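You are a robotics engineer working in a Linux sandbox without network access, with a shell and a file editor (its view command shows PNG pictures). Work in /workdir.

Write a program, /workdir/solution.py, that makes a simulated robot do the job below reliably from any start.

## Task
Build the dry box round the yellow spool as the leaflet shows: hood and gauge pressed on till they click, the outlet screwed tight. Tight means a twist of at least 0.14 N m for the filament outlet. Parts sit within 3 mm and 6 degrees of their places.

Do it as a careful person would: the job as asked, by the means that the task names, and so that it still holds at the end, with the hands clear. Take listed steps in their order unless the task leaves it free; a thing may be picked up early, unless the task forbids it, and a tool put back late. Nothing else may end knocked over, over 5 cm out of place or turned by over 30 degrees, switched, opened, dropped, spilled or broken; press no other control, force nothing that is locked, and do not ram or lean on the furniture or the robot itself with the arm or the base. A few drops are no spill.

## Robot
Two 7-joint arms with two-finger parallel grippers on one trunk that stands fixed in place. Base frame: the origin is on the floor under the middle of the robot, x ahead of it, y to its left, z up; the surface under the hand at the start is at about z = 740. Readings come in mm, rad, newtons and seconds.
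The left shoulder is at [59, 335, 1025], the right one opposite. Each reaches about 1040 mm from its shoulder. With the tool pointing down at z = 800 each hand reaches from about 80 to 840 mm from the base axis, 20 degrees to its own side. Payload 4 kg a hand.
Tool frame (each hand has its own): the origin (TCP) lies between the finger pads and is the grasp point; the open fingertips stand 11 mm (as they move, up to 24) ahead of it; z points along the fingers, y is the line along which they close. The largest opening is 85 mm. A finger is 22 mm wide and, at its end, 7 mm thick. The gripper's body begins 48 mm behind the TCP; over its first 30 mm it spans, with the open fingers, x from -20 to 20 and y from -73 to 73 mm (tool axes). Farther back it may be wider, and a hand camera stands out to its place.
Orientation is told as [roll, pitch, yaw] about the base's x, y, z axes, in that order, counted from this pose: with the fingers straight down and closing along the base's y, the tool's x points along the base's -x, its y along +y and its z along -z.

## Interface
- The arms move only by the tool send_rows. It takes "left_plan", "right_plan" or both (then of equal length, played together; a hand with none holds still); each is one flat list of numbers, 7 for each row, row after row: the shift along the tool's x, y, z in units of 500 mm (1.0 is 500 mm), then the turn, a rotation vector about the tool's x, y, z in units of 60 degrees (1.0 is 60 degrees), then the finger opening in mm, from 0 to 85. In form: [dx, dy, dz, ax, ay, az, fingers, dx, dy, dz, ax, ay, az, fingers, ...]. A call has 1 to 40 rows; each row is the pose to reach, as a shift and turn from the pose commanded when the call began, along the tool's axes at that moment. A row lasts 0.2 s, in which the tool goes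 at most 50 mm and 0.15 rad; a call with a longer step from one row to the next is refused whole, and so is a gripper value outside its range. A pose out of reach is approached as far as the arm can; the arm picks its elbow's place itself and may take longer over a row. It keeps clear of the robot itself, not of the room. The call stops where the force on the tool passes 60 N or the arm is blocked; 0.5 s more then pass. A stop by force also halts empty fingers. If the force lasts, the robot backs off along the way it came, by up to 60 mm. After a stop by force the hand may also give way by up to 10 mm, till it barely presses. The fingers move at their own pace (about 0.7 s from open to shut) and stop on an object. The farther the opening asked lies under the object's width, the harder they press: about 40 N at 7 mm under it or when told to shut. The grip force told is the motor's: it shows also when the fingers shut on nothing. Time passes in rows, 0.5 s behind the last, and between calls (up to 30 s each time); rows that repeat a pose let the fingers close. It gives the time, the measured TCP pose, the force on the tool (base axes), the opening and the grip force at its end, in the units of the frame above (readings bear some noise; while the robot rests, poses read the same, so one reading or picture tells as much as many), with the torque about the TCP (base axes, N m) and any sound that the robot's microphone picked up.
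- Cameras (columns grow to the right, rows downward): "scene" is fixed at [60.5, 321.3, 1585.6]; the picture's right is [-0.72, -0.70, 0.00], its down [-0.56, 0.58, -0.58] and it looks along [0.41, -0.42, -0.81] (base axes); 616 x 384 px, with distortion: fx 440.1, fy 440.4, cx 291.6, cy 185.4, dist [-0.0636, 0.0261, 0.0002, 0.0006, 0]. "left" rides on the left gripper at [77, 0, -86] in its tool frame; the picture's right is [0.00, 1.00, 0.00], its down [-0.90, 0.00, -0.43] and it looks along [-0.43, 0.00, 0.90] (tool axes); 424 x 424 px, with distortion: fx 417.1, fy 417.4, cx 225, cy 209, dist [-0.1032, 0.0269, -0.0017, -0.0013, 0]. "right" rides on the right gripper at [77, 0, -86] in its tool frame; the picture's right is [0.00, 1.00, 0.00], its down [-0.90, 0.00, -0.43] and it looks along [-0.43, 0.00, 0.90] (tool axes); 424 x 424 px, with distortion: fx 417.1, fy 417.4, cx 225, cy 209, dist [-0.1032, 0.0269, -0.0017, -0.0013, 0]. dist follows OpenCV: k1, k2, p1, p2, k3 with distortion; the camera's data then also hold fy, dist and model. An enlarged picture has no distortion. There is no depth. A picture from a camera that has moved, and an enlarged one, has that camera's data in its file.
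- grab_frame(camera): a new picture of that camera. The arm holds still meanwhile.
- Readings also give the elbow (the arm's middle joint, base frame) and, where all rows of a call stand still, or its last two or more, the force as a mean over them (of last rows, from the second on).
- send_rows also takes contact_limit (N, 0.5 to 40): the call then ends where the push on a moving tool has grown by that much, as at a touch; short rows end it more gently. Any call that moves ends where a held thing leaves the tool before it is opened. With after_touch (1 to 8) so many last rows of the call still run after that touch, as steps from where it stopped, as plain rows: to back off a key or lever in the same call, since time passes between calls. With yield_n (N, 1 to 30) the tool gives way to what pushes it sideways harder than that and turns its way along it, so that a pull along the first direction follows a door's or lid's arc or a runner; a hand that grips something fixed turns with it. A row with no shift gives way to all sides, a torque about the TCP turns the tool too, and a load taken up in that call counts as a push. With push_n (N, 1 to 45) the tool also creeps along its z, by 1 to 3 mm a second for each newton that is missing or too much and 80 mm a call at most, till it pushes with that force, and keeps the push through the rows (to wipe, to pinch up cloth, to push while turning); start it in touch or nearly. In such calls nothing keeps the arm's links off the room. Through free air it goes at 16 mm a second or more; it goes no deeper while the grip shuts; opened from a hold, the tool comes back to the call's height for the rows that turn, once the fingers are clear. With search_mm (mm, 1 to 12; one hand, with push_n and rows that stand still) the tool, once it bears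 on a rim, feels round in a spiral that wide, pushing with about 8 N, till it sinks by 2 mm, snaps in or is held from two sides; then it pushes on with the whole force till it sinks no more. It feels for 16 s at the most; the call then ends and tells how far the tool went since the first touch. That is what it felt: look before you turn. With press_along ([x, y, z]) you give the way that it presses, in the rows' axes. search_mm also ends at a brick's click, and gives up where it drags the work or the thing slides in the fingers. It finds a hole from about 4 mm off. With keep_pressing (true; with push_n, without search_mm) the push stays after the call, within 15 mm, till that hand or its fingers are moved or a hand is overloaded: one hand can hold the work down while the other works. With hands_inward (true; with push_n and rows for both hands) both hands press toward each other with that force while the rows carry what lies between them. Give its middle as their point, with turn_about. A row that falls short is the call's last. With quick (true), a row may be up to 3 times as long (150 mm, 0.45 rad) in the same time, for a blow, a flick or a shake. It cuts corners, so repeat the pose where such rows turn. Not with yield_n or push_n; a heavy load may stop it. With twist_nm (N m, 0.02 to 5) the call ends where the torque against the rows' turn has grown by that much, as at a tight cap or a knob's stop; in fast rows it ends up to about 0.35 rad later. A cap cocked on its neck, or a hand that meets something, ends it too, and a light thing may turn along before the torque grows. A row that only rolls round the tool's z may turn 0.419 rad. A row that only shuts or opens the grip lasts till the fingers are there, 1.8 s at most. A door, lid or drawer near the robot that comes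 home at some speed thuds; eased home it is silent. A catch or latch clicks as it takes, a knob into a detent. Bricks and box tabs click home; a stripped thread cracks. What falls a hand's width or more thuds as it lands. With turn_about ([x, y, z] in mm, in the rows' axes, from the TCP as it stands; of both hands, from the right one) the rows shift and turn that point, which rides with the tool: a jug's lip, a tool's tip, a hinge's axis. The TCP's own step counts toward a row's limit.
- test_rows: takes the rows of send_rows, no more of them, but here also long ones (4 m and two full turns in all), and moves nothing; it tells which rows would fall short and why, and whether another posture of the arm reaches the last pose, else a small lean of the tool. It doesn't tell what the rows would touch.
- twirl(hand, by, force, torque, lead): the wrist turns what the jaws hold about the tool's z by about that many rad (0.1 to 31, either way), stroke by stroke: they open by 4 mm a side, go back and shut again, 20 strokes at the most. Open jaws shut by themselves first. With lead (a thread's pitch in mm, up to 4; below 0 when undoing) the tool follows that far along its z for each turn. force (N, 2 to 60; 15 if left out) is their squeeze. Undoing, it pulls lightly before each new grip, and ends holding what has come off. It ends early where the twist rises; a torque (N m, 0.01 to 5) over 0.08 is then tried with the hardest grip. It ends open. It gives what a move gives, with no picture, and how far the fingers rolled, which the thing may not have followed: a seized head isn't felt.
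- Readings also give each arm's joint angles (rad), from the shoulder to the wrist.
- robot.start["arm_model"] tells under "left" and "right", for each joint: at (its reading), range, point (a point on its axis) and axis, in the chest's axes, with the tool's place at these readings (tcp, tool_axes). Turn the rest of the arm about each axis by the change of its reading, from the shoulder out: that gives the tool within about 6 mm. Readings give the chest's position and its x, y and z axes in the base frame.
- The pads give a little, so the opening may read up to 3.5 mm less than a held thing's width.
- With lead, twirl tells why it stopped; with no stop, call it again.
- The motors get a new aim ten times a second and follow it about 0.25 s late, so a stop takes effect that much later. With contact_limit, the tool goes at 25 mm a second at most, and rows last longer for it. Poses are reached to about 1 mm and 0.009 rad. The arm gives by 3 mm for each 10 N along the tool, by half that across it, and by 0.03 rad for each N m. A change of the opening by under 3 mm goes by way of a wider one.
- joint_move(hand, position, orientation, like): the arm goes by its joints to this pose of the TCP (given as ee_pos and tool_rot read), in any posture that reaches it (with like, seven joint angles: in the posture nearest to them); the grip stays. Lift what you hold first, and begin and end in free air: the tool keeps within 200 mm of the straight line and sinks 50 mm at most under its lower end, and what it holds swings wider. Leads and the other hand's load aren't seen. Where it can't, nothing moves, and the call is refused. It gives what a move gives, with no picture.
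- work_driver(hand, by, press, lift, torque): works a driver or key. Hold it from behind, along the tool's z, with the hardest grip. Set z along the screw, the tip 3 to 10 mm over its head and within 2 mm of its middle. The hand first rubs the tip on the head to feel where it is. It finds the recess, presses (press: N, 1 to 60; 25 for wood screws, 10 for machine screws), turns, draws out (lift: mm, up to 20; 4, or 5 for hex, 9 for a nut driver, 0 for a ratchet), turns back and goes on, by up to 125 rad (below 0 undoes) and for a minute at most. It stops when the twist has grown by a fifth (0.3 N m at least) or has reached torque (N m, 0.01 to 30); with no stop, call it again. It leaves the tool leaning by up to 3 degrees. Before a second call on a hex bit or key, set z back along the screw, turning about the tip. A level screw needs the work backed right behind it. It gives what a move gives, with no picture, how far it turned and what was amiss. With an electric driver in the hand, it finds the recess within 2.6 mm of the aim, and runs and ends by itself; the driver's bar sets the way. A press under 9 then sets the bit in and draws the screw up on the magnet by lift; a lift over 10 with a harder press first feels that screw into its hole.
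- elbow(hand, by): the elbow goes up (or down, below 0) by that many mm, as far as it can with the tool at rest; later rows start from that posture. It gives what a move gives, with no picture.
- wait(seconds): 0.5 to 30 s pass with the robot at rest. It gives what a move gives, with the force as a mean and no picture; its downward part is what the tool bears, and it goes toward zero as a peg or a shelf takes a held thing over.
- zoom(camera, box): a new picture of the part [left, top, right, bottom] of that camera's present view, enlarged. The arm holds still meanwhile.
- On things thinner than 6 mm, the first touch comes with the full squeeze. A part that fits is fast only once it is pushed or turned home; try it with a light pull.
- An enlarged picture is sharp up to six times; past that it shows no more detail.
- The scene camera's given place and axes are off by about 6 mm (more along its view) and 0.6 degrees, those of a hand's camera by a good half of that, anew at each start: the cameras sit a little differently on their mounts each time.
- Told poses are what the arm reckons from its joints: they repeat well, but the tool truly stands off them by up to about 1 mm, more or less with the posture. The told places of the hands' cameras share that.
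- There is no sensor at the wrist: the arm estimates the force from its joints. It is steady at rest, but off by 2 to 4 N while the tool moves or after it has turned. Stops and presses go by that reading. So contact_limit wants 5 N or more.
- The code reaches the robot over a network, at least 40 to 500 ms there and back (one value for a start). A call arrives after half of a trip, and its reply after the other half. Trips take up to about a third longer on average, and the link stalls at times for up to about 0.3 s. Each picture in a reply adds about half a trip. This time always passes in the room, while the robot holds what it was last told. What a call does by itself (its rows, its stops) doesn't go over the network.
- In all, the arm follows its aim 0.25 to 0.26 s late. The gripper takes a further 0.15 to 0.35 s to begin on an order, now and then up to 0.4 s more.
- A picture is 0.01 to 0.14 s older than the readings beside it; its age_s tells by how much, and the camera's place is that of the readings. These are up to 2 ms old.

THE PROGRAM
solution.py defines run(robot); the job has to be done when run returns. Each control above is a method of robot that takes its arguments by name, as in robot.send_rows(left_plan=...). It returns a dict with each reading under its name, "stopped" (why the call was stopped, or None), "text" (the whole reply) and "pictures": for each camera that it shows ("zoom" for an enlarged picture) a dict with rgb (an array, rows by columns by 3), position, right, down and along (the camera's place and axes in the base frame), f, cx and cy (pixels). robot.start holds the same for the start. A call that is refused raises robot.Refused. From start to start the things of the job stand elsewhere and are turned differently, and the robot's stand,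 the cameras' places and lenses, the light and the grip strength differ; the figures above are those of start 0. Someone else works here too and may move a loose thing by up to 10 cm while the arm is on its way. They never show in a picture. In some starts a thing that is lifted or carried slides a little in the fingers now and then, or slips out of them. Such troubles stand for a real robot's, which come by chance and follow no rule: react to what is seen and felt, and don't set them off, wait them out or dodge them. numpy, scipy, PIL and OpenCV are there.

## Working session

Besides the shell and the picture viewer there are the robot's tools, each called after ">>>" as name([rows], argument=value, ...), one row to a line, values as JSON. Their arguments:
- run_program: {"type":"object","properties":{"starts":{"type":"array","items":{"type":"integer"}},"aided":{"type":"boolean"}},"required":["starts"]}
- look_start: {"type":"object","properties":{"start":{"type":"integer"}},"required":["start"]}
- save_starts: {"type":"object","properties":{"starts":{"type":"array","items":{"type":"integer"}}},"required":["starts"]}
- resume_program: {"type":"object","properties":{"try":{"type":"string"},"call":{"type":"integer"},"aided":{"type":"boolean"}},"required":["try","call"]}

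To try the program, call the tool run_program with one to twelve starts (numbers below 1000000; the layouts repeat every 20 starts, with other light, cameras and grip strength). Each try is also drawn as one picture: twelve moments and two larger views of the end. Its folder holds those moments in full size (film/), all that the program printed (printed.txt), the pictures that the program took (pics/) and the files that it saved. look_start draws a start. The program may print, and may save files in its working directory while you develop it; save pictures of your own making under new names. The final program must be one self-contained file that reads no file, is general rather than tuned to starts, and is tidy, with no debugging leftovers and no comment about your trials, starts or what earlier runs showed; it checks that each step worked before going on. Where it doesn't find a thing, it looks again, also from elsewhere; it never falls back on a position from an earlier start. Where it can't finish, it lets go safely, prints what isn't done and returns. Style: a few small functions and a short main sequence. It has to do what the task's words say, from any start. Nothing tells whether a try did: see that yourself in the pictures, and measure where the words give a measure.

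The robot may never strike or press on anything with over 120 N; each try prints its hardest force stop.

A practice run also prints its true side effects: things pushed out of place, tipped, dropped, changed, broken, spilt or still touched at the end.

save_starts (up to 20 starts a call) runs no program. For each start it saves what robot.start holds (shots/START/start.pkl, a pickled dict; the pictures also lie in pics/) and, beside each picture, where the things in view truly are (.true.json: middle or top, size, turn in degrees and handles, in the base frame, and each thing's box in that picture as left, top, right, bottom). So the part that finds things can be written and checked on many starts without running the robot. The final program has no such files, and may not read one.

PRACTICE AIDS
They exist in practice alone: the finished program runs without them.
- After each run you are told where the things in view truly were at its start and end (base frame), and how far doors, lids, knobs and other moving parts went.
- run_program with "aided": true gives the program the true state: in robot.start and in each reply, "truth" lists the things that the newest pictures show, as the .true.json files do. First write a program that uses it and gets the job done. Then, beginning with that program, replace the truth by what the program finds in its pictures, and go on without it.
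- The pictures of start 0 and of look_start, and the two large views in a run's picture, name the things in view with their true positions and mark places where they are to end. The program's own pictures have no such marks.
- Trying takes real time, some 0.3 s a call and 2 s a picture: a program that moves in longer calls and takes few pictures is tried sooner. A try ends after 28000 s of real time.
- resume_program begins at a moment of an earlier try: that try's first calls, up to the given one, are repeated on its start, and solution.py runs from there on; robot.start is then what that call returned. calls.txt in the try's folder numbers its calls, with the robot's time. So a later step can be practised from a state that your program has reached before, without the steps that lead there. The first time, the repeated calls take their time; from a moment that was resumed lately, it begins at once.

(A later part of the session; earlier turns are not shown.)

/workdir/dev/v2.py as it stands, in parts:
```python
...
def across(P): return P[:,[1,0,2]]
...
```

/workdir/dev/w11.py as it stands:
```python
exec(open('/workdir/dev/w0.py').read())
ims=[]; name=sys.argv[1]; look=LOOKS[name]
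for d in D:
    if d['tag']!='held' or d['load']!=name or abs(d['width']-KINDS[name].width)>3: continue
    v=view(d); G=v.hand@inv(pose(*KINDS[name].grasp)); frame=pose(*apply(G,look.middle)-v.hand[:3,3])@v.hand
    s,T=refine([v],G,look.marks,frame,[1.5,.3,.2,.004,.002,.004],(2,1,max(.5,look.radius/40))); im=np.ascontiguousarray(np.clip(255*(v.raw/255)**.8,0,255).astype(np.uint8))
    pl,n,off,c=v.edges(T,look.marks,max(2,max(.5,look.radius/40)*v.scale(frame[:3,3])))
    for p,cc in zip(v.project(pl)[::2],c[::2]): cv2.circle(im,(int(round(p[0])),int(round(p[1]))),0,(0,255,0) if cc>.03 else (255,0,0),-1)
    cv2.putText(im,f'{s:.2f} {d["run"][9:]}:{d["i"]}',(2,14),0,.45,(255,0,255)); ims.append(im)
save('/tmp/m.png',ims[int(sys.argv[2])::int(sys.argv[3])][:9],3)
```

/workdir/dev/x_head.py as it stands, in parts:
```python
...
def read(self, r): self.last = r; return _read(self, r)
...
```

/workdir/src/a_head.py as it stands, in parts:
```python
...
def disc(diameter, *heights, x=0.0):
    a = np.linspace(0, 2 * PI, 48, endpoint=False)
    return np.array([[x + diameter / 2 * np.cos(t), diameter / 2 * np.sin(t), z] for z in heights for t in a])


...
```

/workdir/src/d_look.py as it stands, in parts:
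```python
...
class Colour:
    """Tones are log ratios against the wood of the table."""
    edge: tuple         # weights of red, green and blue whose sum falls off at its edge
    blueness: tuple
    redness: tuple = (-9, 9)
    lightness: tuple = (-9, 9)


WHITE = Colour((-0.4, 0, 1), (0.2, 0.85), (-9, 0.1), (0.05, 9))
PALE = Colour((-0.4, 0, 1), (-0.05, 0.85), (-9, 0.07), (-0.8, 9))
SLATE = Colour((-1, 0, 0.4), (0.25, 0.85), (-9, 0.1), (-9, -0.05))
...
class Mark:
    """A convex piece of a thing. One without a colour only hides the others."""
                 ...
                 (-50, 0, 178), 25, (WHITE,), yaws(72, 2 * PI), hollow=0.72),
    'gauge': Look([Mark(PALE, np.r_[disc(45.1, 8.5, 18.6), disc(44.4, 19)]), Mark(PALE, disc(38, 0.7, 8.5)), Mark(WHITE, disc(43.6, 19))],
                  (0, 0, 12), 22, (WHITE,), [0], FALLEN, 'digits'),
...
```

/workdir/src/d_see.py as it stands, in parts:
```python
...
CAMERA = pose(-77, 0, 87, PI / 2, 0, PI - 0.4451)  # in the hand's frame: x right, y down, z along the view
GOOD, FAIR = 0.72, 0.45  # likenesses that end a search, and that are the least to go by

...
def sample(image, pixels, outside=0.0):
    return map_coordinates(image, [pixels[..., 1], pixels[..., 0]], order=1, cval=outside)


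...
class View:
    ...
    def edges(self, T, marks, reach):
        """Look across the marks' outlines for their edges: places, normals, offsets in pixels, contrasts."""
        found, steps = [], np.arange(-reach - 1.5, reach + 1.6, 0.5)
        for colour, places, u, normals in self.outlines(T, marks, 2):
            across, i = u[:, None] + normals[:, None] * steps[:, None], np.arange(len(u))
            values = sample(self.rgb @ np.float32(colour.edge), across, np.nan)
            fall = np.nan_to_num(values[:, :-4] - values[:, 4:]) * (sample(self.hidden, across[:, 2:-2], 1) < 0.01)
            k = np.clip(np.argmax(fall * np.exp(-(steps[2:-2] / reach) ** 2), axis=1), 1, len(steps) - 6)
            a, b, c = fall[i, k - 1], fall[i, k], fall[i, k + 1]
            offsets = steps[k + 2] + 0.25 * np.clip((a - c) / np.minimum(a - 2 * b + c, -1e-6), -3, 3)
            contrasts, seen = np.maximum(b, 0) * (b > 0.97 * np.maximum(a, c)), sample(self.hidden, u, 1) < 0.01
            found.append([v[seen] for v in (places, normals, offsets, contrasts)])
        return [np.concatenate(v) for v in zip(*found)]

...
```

View /tmp/m.png

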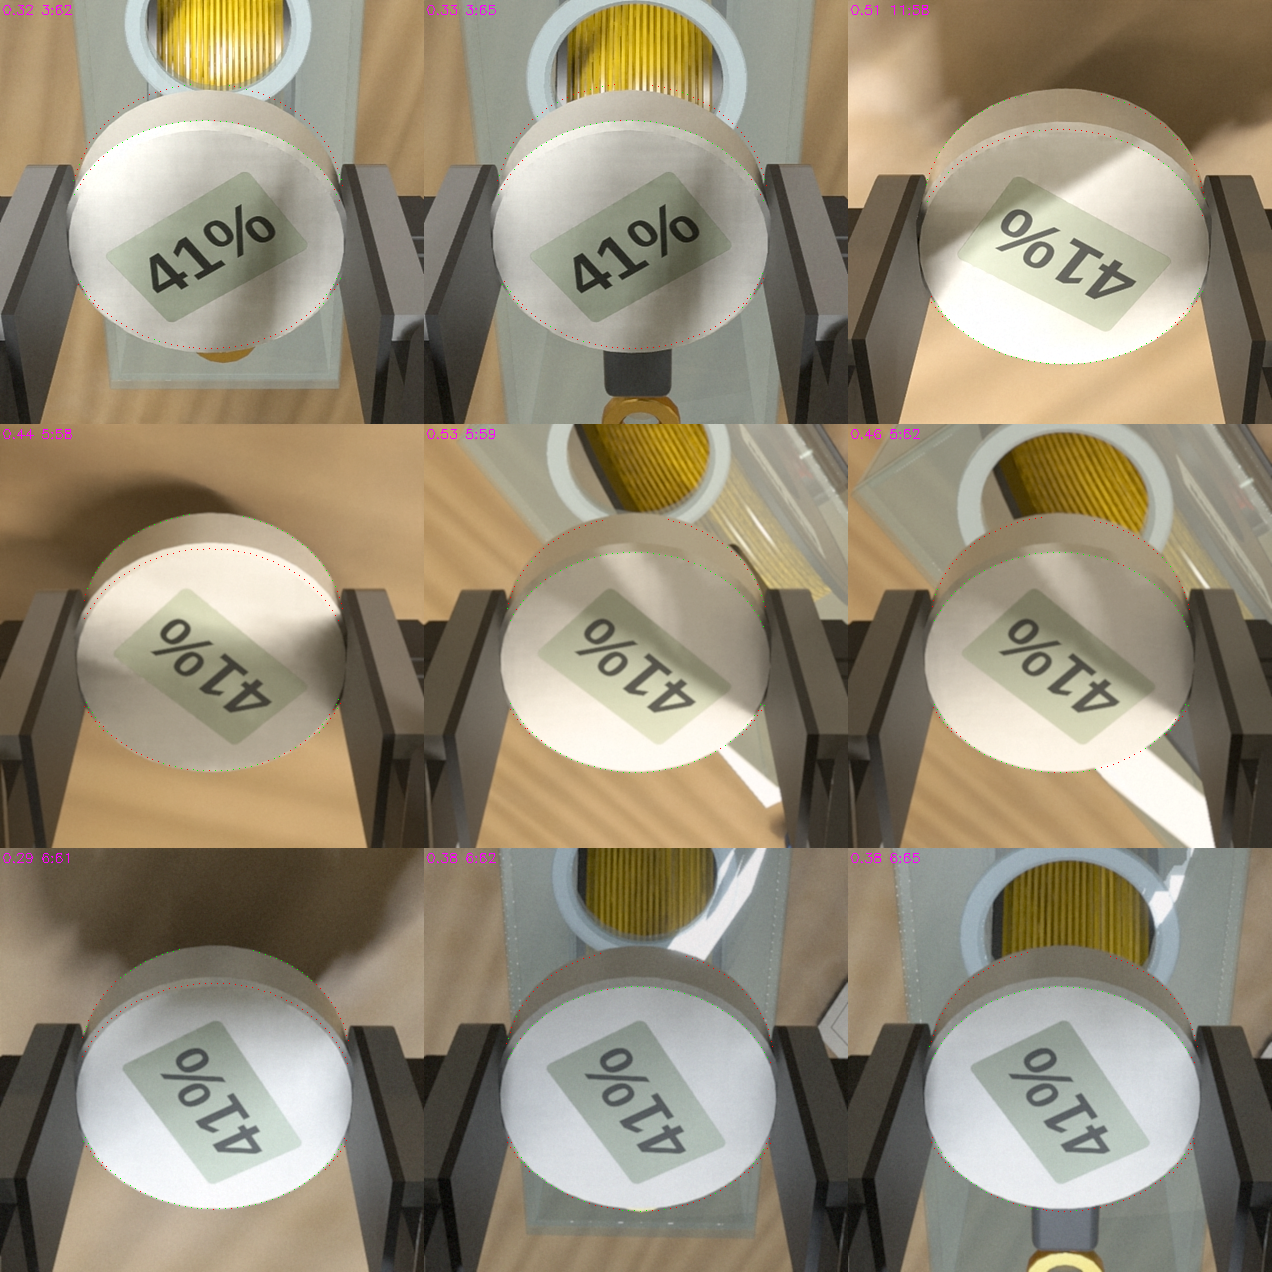

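```bash
cd /workdir/src; python - <<'E'
s=open('d_see.py').read()
s=s.replace("""            values = sample(self.rgb @ np.float32(colour.edge), across, np.nan)
            fall = np.nan_to_num(values[:, :-4] - values[:, 4:]) * (sample(self.hidden, across[:, 2:-2], 1) < 0.01)
""","""            values = np.dstack([sample(self.rgb[..., c], across, np.nan) for c in range(3)])
            change = np.nan_to_num(values[:, :-4] - values[:, 4:]) * (sample(self.hidden, across[:, 2:-2], 1) < 0.01)[..., None]
            fall = 0.6 * norm(change, axis=-1) if colour.either or EITHER else change @ colour.edge
""")
s=s.replace("GOOD, FAIR","import os; EITHER=os.environ.get('EITHER')\nGOOD, FAIR",1)
open('d_see.py','w').write(s)
s=open('d_look.py').read()
s=s.replace(", Mark(WHITE, disc(43.6, 19))]","]").replace("(-9, 0.07), (-0.8, 9))","(-9, 0.07), (-0.8, 9), either=True)")
s=s.replace("    lightness: tuple = (-9, 9)\n","    lightness: tuple = (-9, 9)\n    either: bool = False  # whether what lies behind it is as often lighter as darker\n")
open('d_look.py','w').write(s)
E
cd ../dev; python w10.py pod,gauge & EITHER=1 python w10.py roller,spool,hood,outlet > /tmp/o2; wait; cat /tmp/o2 | grep -v " 1[67]$"; python w11.py spool 0 2
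```

```text
pod 31 [0.77 0.81 0.88 0.93] mean [-0.68 -0.08 -0.1   0.02] sd [0.43 0.58 0.47 0.03] t 0.36
  slid: min share 0.62 x [-0.  -0.1 -0.1 -0.  -0.1 -0.1 -0.1 -0.2 -0.1 -0.   0.  -0.   0.  -0.  -0.   0.4] 
     pitch [ 0.   0.1  0.  -0.   0.   0.   0.   0.3  0.  -0.   0.   0.1  0.   0.1  0.   0.2]
gauge 14 [0.73 0.75 0.78 0.84] mean [-0.05 -0.05 -0.67  0.04] sd [0.39 0.34 0.45 0.03] t 0.44
  slid: min share 0.61 x [-0.   0.1  0.1  0.2  0.1  0.2  0.2 -0.1  0.   0.1  0.1  0.4  0.3  0.4] 
     pitch [-0.  -0.  -0.  -0.4  0.   0.  -0.   0.2 -0.   0.  -0.  -0.2  0.  -0. ]
roller 54 [0.51 0.64 0.74 0.81] mean [-0.17 -0.17  0.42  2.56] sd [0.53 0.42 0.67 6.08] t 0.43
  slid: min share 0.48 x [ 0.1  0.   0.3 -0.   0.   0.4  0.5 -0.2  0.3  0.2  0.1  1.1  0.   0.1  0.1  0.3] 
     pitch [-0.   0.   0.   0.1  0.   0.   0.   0.3  0.   0.   0.6 -4.3  0.   0.   0.  -0.2]
spool 18 [0.41 0.43 0.47 0.54] mean [0.48 0.22 0.21 0.  ] sd [2.67 0.55 2.03 0.  ] t 0.52
     spool 0.41 3:45 [-0.04  0.81  5.62 -0.  ] 0
     spool 0.43 3:43 [-3.35  0.42  2.06 -0.  ] 0
     spool 0.47 11:45 [ 1.07 -0.18 -2.14  0.  ] 0
     spool 0.47 11:42 [10.73 -0.29  3.58 -0.  ] 0
     spool 0.52 6:42 [-0.12 -0.32 -3.33 -0.  ] 0
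  slid: min share 0.38 x [ 0.6 -8.4 -3.2  1.2  3.1 -3.5  3.5  0.  -1.1 -1.4  6.8  0.  -0.7  2.8  0.7 11.6] 
     pitch [ 0. -0. -0. -0.  0.  0. -0.  0. -0.  0. -0.  0.  0. -0.  0.  0.]
hood 18 [0.5  0.54 0.58 0.71] mean [-0.14 -0.25  0.24 -0.02] sd [0.44 0.28 0.51 0.04] t 0.52
  slid: min share 0.32 x [ 0.1  0.1  1.2  0.   0.   0.   1.  -0.  10.2  0.1  0.1 -0.1  3.3 13.   0.1  0. ] 
     pitch [ -0.1  -0.1  -0.   -0.   -0.   -0.   -0.    0.   -8.3  -0.1  -0.    0.1  -0.  -10.6  -0.   -0. ]
outlet 10 [0.79 0.79 0.82 0.86] mean [-0.01  0.1  -0.07  0.  ] sd [0.42 0.35 0.32 0.01] t 0.38
  slid: min share 0.63 x [0.1 0.1 0.1 0.3 0.3 0.2 0.2 0.1 0.1 0.1] 
     pitch [ 0.   0.   0.   0.7  0.  -0.  -0.   0.3  0.   0. ]
```

View /tmp/m.png

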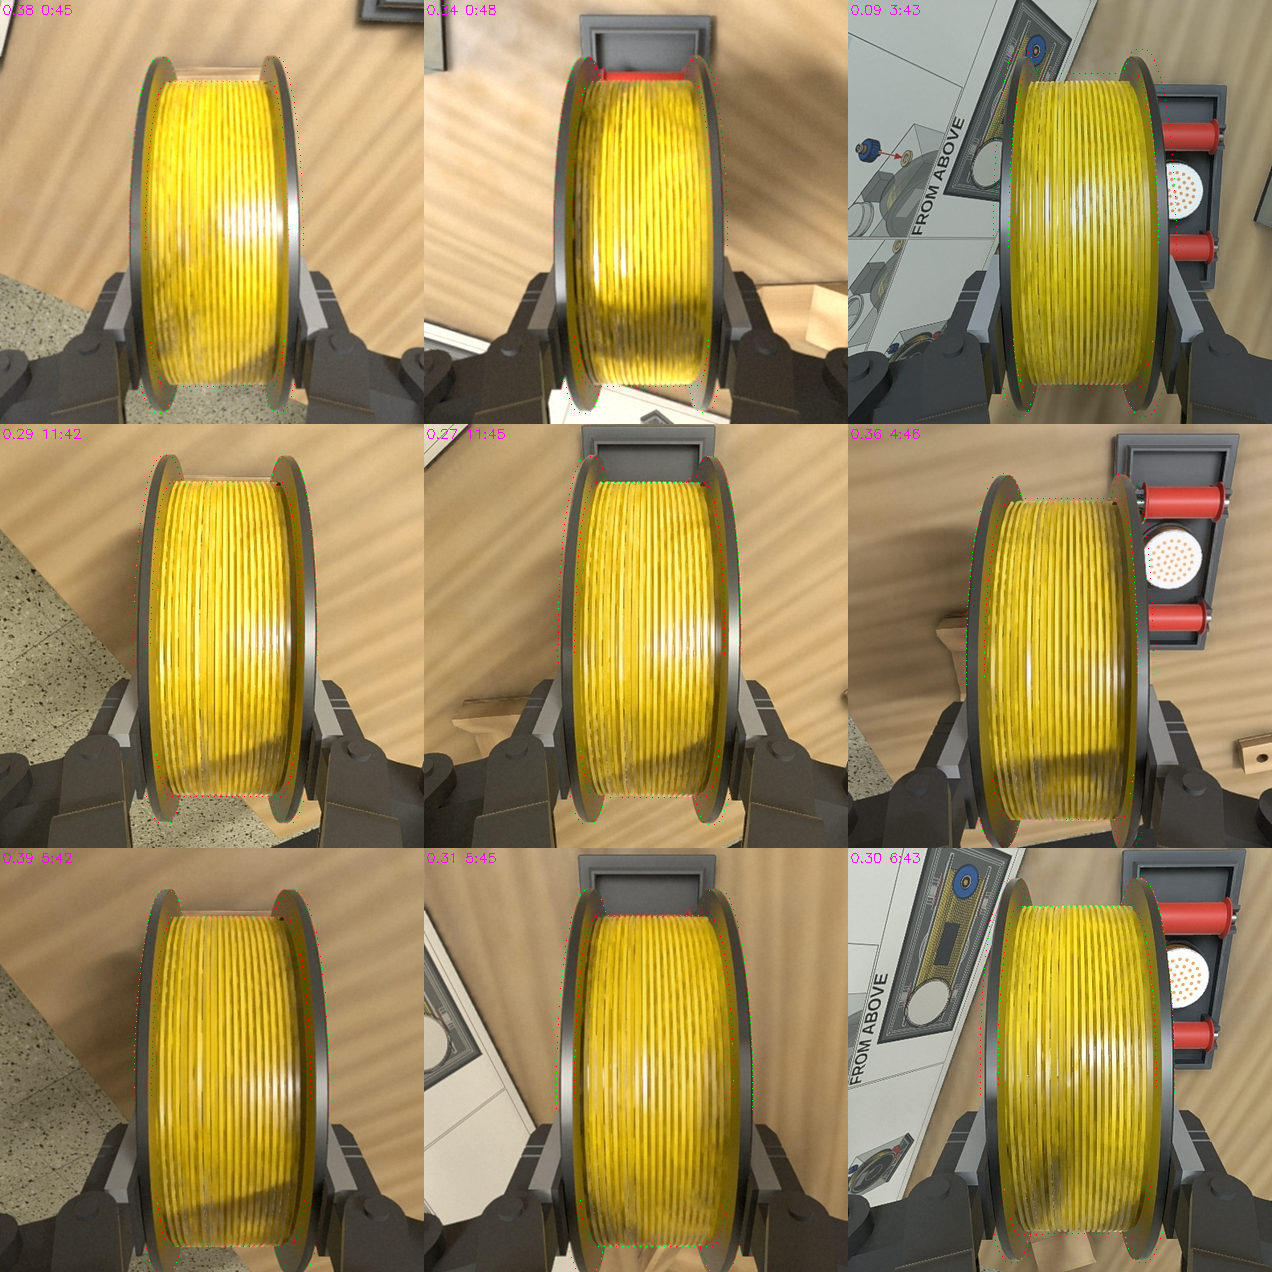

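```bash
cd /workdir; ls; ls src dev; wc -l src/*; cat src/a_head.py src/b_arm.py
```

```text
dev
mont.py
pics
runs
shots
solution.py
src
start0
tab.py
dev:
d_see_old.py
dbg.py
e1.py
e10.py
e11.py
e12.py
e13.py
e14.py
e15.py
e2.py
e3.py
e4.py
e5.py
e6.py
e7.py
e8.py
e9.py
fake.py
lay.py
lib0.py
show.py
t1.py
t2.py
t3.py
t4.py
t5.py
t6.py
t7.py
t8.py
t9.py
v1.py
v2.py
v3.py
v4.py
v5.py
v6.py
vis0.py
w0.py
w1.py
w10.py
w11.py
w2.py
w3.py
w4.py
w5.py
w6.py
w7.py
w8.py
w9.py
why.py
x1.py
x2.py
x3.py
x4.py
x_head.py

src:
a_head.py
b_arm.py
c_parts.py
d_look.py
d_see.py
e_job.py
z_aided.py
   96 src/a_head.py
  120 src/b_arm.py
   87 src/c_parts.py
   80 src/d_look.py
  202 src/d_see.py
  304 src/e_job.py
  112 src/z_aided.py
 1001 total
"""Build the filament dry box: pod, rollers, spool, hood, gauge and outlet, in the leaflet's order.

Lengths are in mm, angles in rad. A pose is a 4 x 4 matrix. A thing's frame has its origin in the
middle of its underside and z up. A hand's frame has its origin at the TCP, z up along the wrist,
y along the closing line, and the camera on its -x side.
"""
from dataclasses import dataclass, field
from itertools import product

import cv2
import numpy as np
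from numpy.linalg import inv, norm
from scipy.ndimage import map_coordinates
from scipy.optimize import least_squares
from scipy.spatial.transform import Rotation

PI = np.pi
TABLE = 740.0
TO_TOOL = np.array([-1.0, 1.0, -1.0])  # hand axes to the robot's tool axes


class Trouble(Exception):
    """A step did not go as it should."""


# ---------------------------------------------------------------- geometry

def pose(x=0.0, y=0.0, z=0.0, yaw=0.0, pitch=0.0, roll=0.0):
    T = np.eye(4)
    T[:3, :3] = Rotation.from_euler('xyz', [roll, pitch, yaw]).as_matrix()
    T[:3, 3] = x, y, z
    return T


def apply(T, points):
    return points @ T[:3, :3].T + T[:3, 3]


def raised(T, dz):
    return pose(z=dz) @ T


def wrap(angle):
    return (angle + PI) % (2 * PI) - PI


def lean_of(T):
    """The rotation vector that tips the vertical onto the pose's z axis."""
    axis = np.cross([0, 0, 1], T[:3, 2])
    return axis * np.arctan2(norm(axis), T[2, 2]) / max(norm(axis), 1e-9)


def yaw_of(T):
    R = Rotation.from_rotvec(-lean_of(T)).as_matrix() @ T[:3, :3]
    return np.arctan2(R[1, 0], R[0, 0])


def turned(T, rotvec, pivot):
    M = np.eye(4)
    M[:3, :3] = Rotation.from_rotvec(rotvec).as_matrix()
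    M[:3, 3] = pivot - M[:3, :3] @ pivot
    return M @ T


def block(length, width, z0, z1, x=0.0, y=0.0, n=2):
    """The corners of a box, or a lattice of n points a side through it."""
    sides = (np.linspace(x - length / 2, x + length / 2, n), np.linspace(y - width / 2, y + width / 2, n),
             np.linspace(z0, z1, n))
    return np.array(list(product(*sides)))


def disc(diameter, *heights, x=0.0):
    a = np.linspace(0, 2 * PI, 48, endpoint=False)
    return np.array([[x + diameter / 2 * np.cos(t), diameter / 2 * np.sin(t), z] for z in heights for t in a])


def wheel(diameter, axis_z, *xs):
    """Circles round a level axis that runs along x."""
    return disc(diameter, *xs)[:, ::-1] + [0, 0, axis_z]


def tip_length(opening):
    """How far the fingertips stand below the TCP."""
    return 57.15 * np.sqrt(1 - (opening / 114.3 - 0.085) ** 2) - 31.9


def hand_blocks(opening, n=2):
    """Pads, fingers, knuckles, body, camera and wrist, in the hand's frame."""
    tip, half = -tip_length(opening), opening / 2
    fingers = [b for s in (-1, 1) for b in (block(22, 7, tip, tip + 38, 0, s * (half + 3.5), n),
                                            block(24, 8, tip + 12, tip + 45, 0, s * (half + 11), n),
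                                            block(40, 32, tip + 42, 50, 0, s * (half + 15), n))]
    return fingers + [block(42, 124 + opening / 4, 48, 95, n=n), block(42, 44, 62, 110, -80, n=n),
                      disc(90, *np.linspace(80, 320, n)), block(50, 90, 150, 205, -66, n=n)]


# ---------------------------------------------------------------- the arms

class Arm:
    """One arm: its readings, its reach and its basic moves."""
    UPPER, FORE, WRIST, REACH = 420.8, 314.3, 310.0, 718.0

    def __init__(self, robot, name):
        self.robot, self.name = robot, name
        self.side = 1 if name == 'left' else -1
        self.shoulder = np.array([60.0, 330.0 * self.side, 1025.0])
        self.parking = pose(300, 480 * self.side, 1100, 1.6 * self.side)
        self.mount = np.zeros(6)  # how the camera sits off its nominal place
        self.load, self.grip = None, np.eye(4)  # what is held, and its pose in the hand
        self.heard = []
        self.read(robot.start)
        self.aim, self.opening = self.T, 85.0

    def read(self, reply):
        roll, pitch, yaw = reply[f'{self.name}_tool_rot']
        self.T = pose(*reply[f'{self.name}_ee_pos'], yaw, pitch, roll)
        self.lift_force = reply.get(f'{self.name}_mean force', reply[f'{self.name}_contact_force'])[2]
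        self.width = reply[f'{self.name}_gripper_width']
        self.joints = reply[f'{self.name}_joint angles']
        self.heard += [s for line in reply['text'].splitlines() if line.startswith('heard:')
                       for s in line[6:].strip().split(', ')]
        return reply

    def azimuth(self, T):
        return np.arctan2(*(T[:3, 3] - self.shoulder)[1::-1])

    def twist(self, T):
        """The hand's yaw against the arm's plane; the last joint stops near 0 and 2 pi."""
        return (yaw_of(T) - self.azimuth(T)) % (2 * PI)

    def stretch(self, T):
        return norm(T[:3, 3] + self.WRIST * T[:3, 2] - self.shoulder)

    def reaches(self, T):
        v, d = T[:3, 3] + self.WRIST * T[:3, 2] - self.shoulder, self.stretch(T)
        if d > self.REACH:
            return False
        rise = np.arcsin(v[2] / d) - np.arccos(np.clip((self.FORE ** 2 + d * d - self.UPPER ** 2) / (2 * self.FORE * d), -1, 1))
        forearm = np.r_[v[:2] / norm(v[:2]) * np.cos(rise), np.sin(rise)]
        return -forearm @ T[:3, 2] > np.cos(1.97)

    def leaned(self, T):
        """The pose, leaned about the foot of the load as far as it takes to be in reach."""
        a, pivot = self.azimuth(T), (T @ self.grip)[:3, 3]
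        for angle in np.arange(0, 0.7, 0.005):
            L = turned(T, angle * np.array([np.sin(a), -np.cos(a), 0]), pivot)
            if self.reaches(L):
                break
        return L

    def sweep(self, goal, bow):
        """Poses from here to the goal, bowed aside, turning the way round that the wrist allows."""
        now = PI - self.side * self.joints[6]
        now += wrap(self.twist(self.aim) - now)
        turn, a, b = self.twist(goal) - now, self.aim[:3, 3], goal[:3, 3]
        if abs(wrap(turn)) < 0.15:
            turn = wrap(turn)
        poses = []
        for t in np.linspace(0, 1, int(max((norm((b - a)[:2]) + norm(bow)) / 20, abs(turn) / 0.12)) + 2):
            p = a + (b - a) * t + 4 * t * (1 - t) * bow
            T = pose(*p, self.azimuth(pose(*p)) + now + turn * t)
            poses.append(turned(T, lean_of(self.aim) * (1 - t) + lean_of(goal) * t, p))
        return np.array(poses)

    def follow(self, poses, opening=None, pressing=False, **options):
        """Play the poses as rows. Tells why the robot stopped, if it did."""
        self.opening = self.opening if opening is None else opening
        for i in range(0, len(poses), 40):
            rows = []
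            for T in poses[i:i + 40]:
                D = inv(self.aim) @ T
                turn = Rotation.from_matrix(D[:3, :3]).as_rotvec()
                rows += [*(D[:3, 3] * TO_TOOL / 500), *(turn * TO_TOOL / (PI / 3)), self.opening]
            reply = self.read(self.robot.send_rows(**{f'{self.name}_plan': [float(v) for v in rows]}, **options))
            if reply['stopped']:
                self.aim = self.T
                if 'contact_limit' not in options:
                    raise Trouble(reply['stopped'].split(';')[0])
                return reply['stopped']
            self.aim = T
        if not pressing:  # in free air the measured pose keeps the reckoned aim from drifting
            self.aim = between(self.aim, self.T, 0.5)
        return None

    def go(self, *goals, step=None, **options):
        """Straight through the goals, leaning where the arm is too short, and come to rest."""
        step = step or (self.load.kind.pace if self.load else 42)
        poses = [self.leaned(T) for T in in_steps([self.aim, *goals], step)]
        return self.follow(in_steps([self.aim, *poses, poses[-1]], 48, 0.145), **options)

    def fingers(self, opening, **options):
        self.follow([self.aim] * 2, opening, **options)

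    def swing_to(self, T):
        """Go by the joints into the plain elbow-up posture."""
        like = [-self.side * self.azimuth(T), 0.3, 0, 1.4, 0, 1.4, self.side * (PI - self.twist(T))]
        self.read(self.robot.joint_move(hand=self.name, position=T[:3, 3].tolist(),
                                        orientation=[0.0, 0.0, float(yaw_of(T))], like=[float(q) for q in like]))
        self.aim = self.T


def between(A, B, t):
    M = turned(A, Rotation.from_matrix(B[:3, :3] @ A[:3, :3].T).as_rotvec() * t, A[:3, 3])
    M[:3, 3] += (B - A)[:3, 3] * t
    return M


def in_steps(poses, step, turn=0.13):
    """The poses after the first, with more put in wherever the way between two is too long."""
    out = []
    for A, B in zip(poses, poses[1:]):
        n = int(max(norm((B - A)[:3, 3]) / step, Rotation.from_matrix(B[:3, :3] @ A[:3, :3].T).magnitude() / turn)) + 1
        out += [between(A, B, k / n) for k in range(1, n + 1)]
    return out
```

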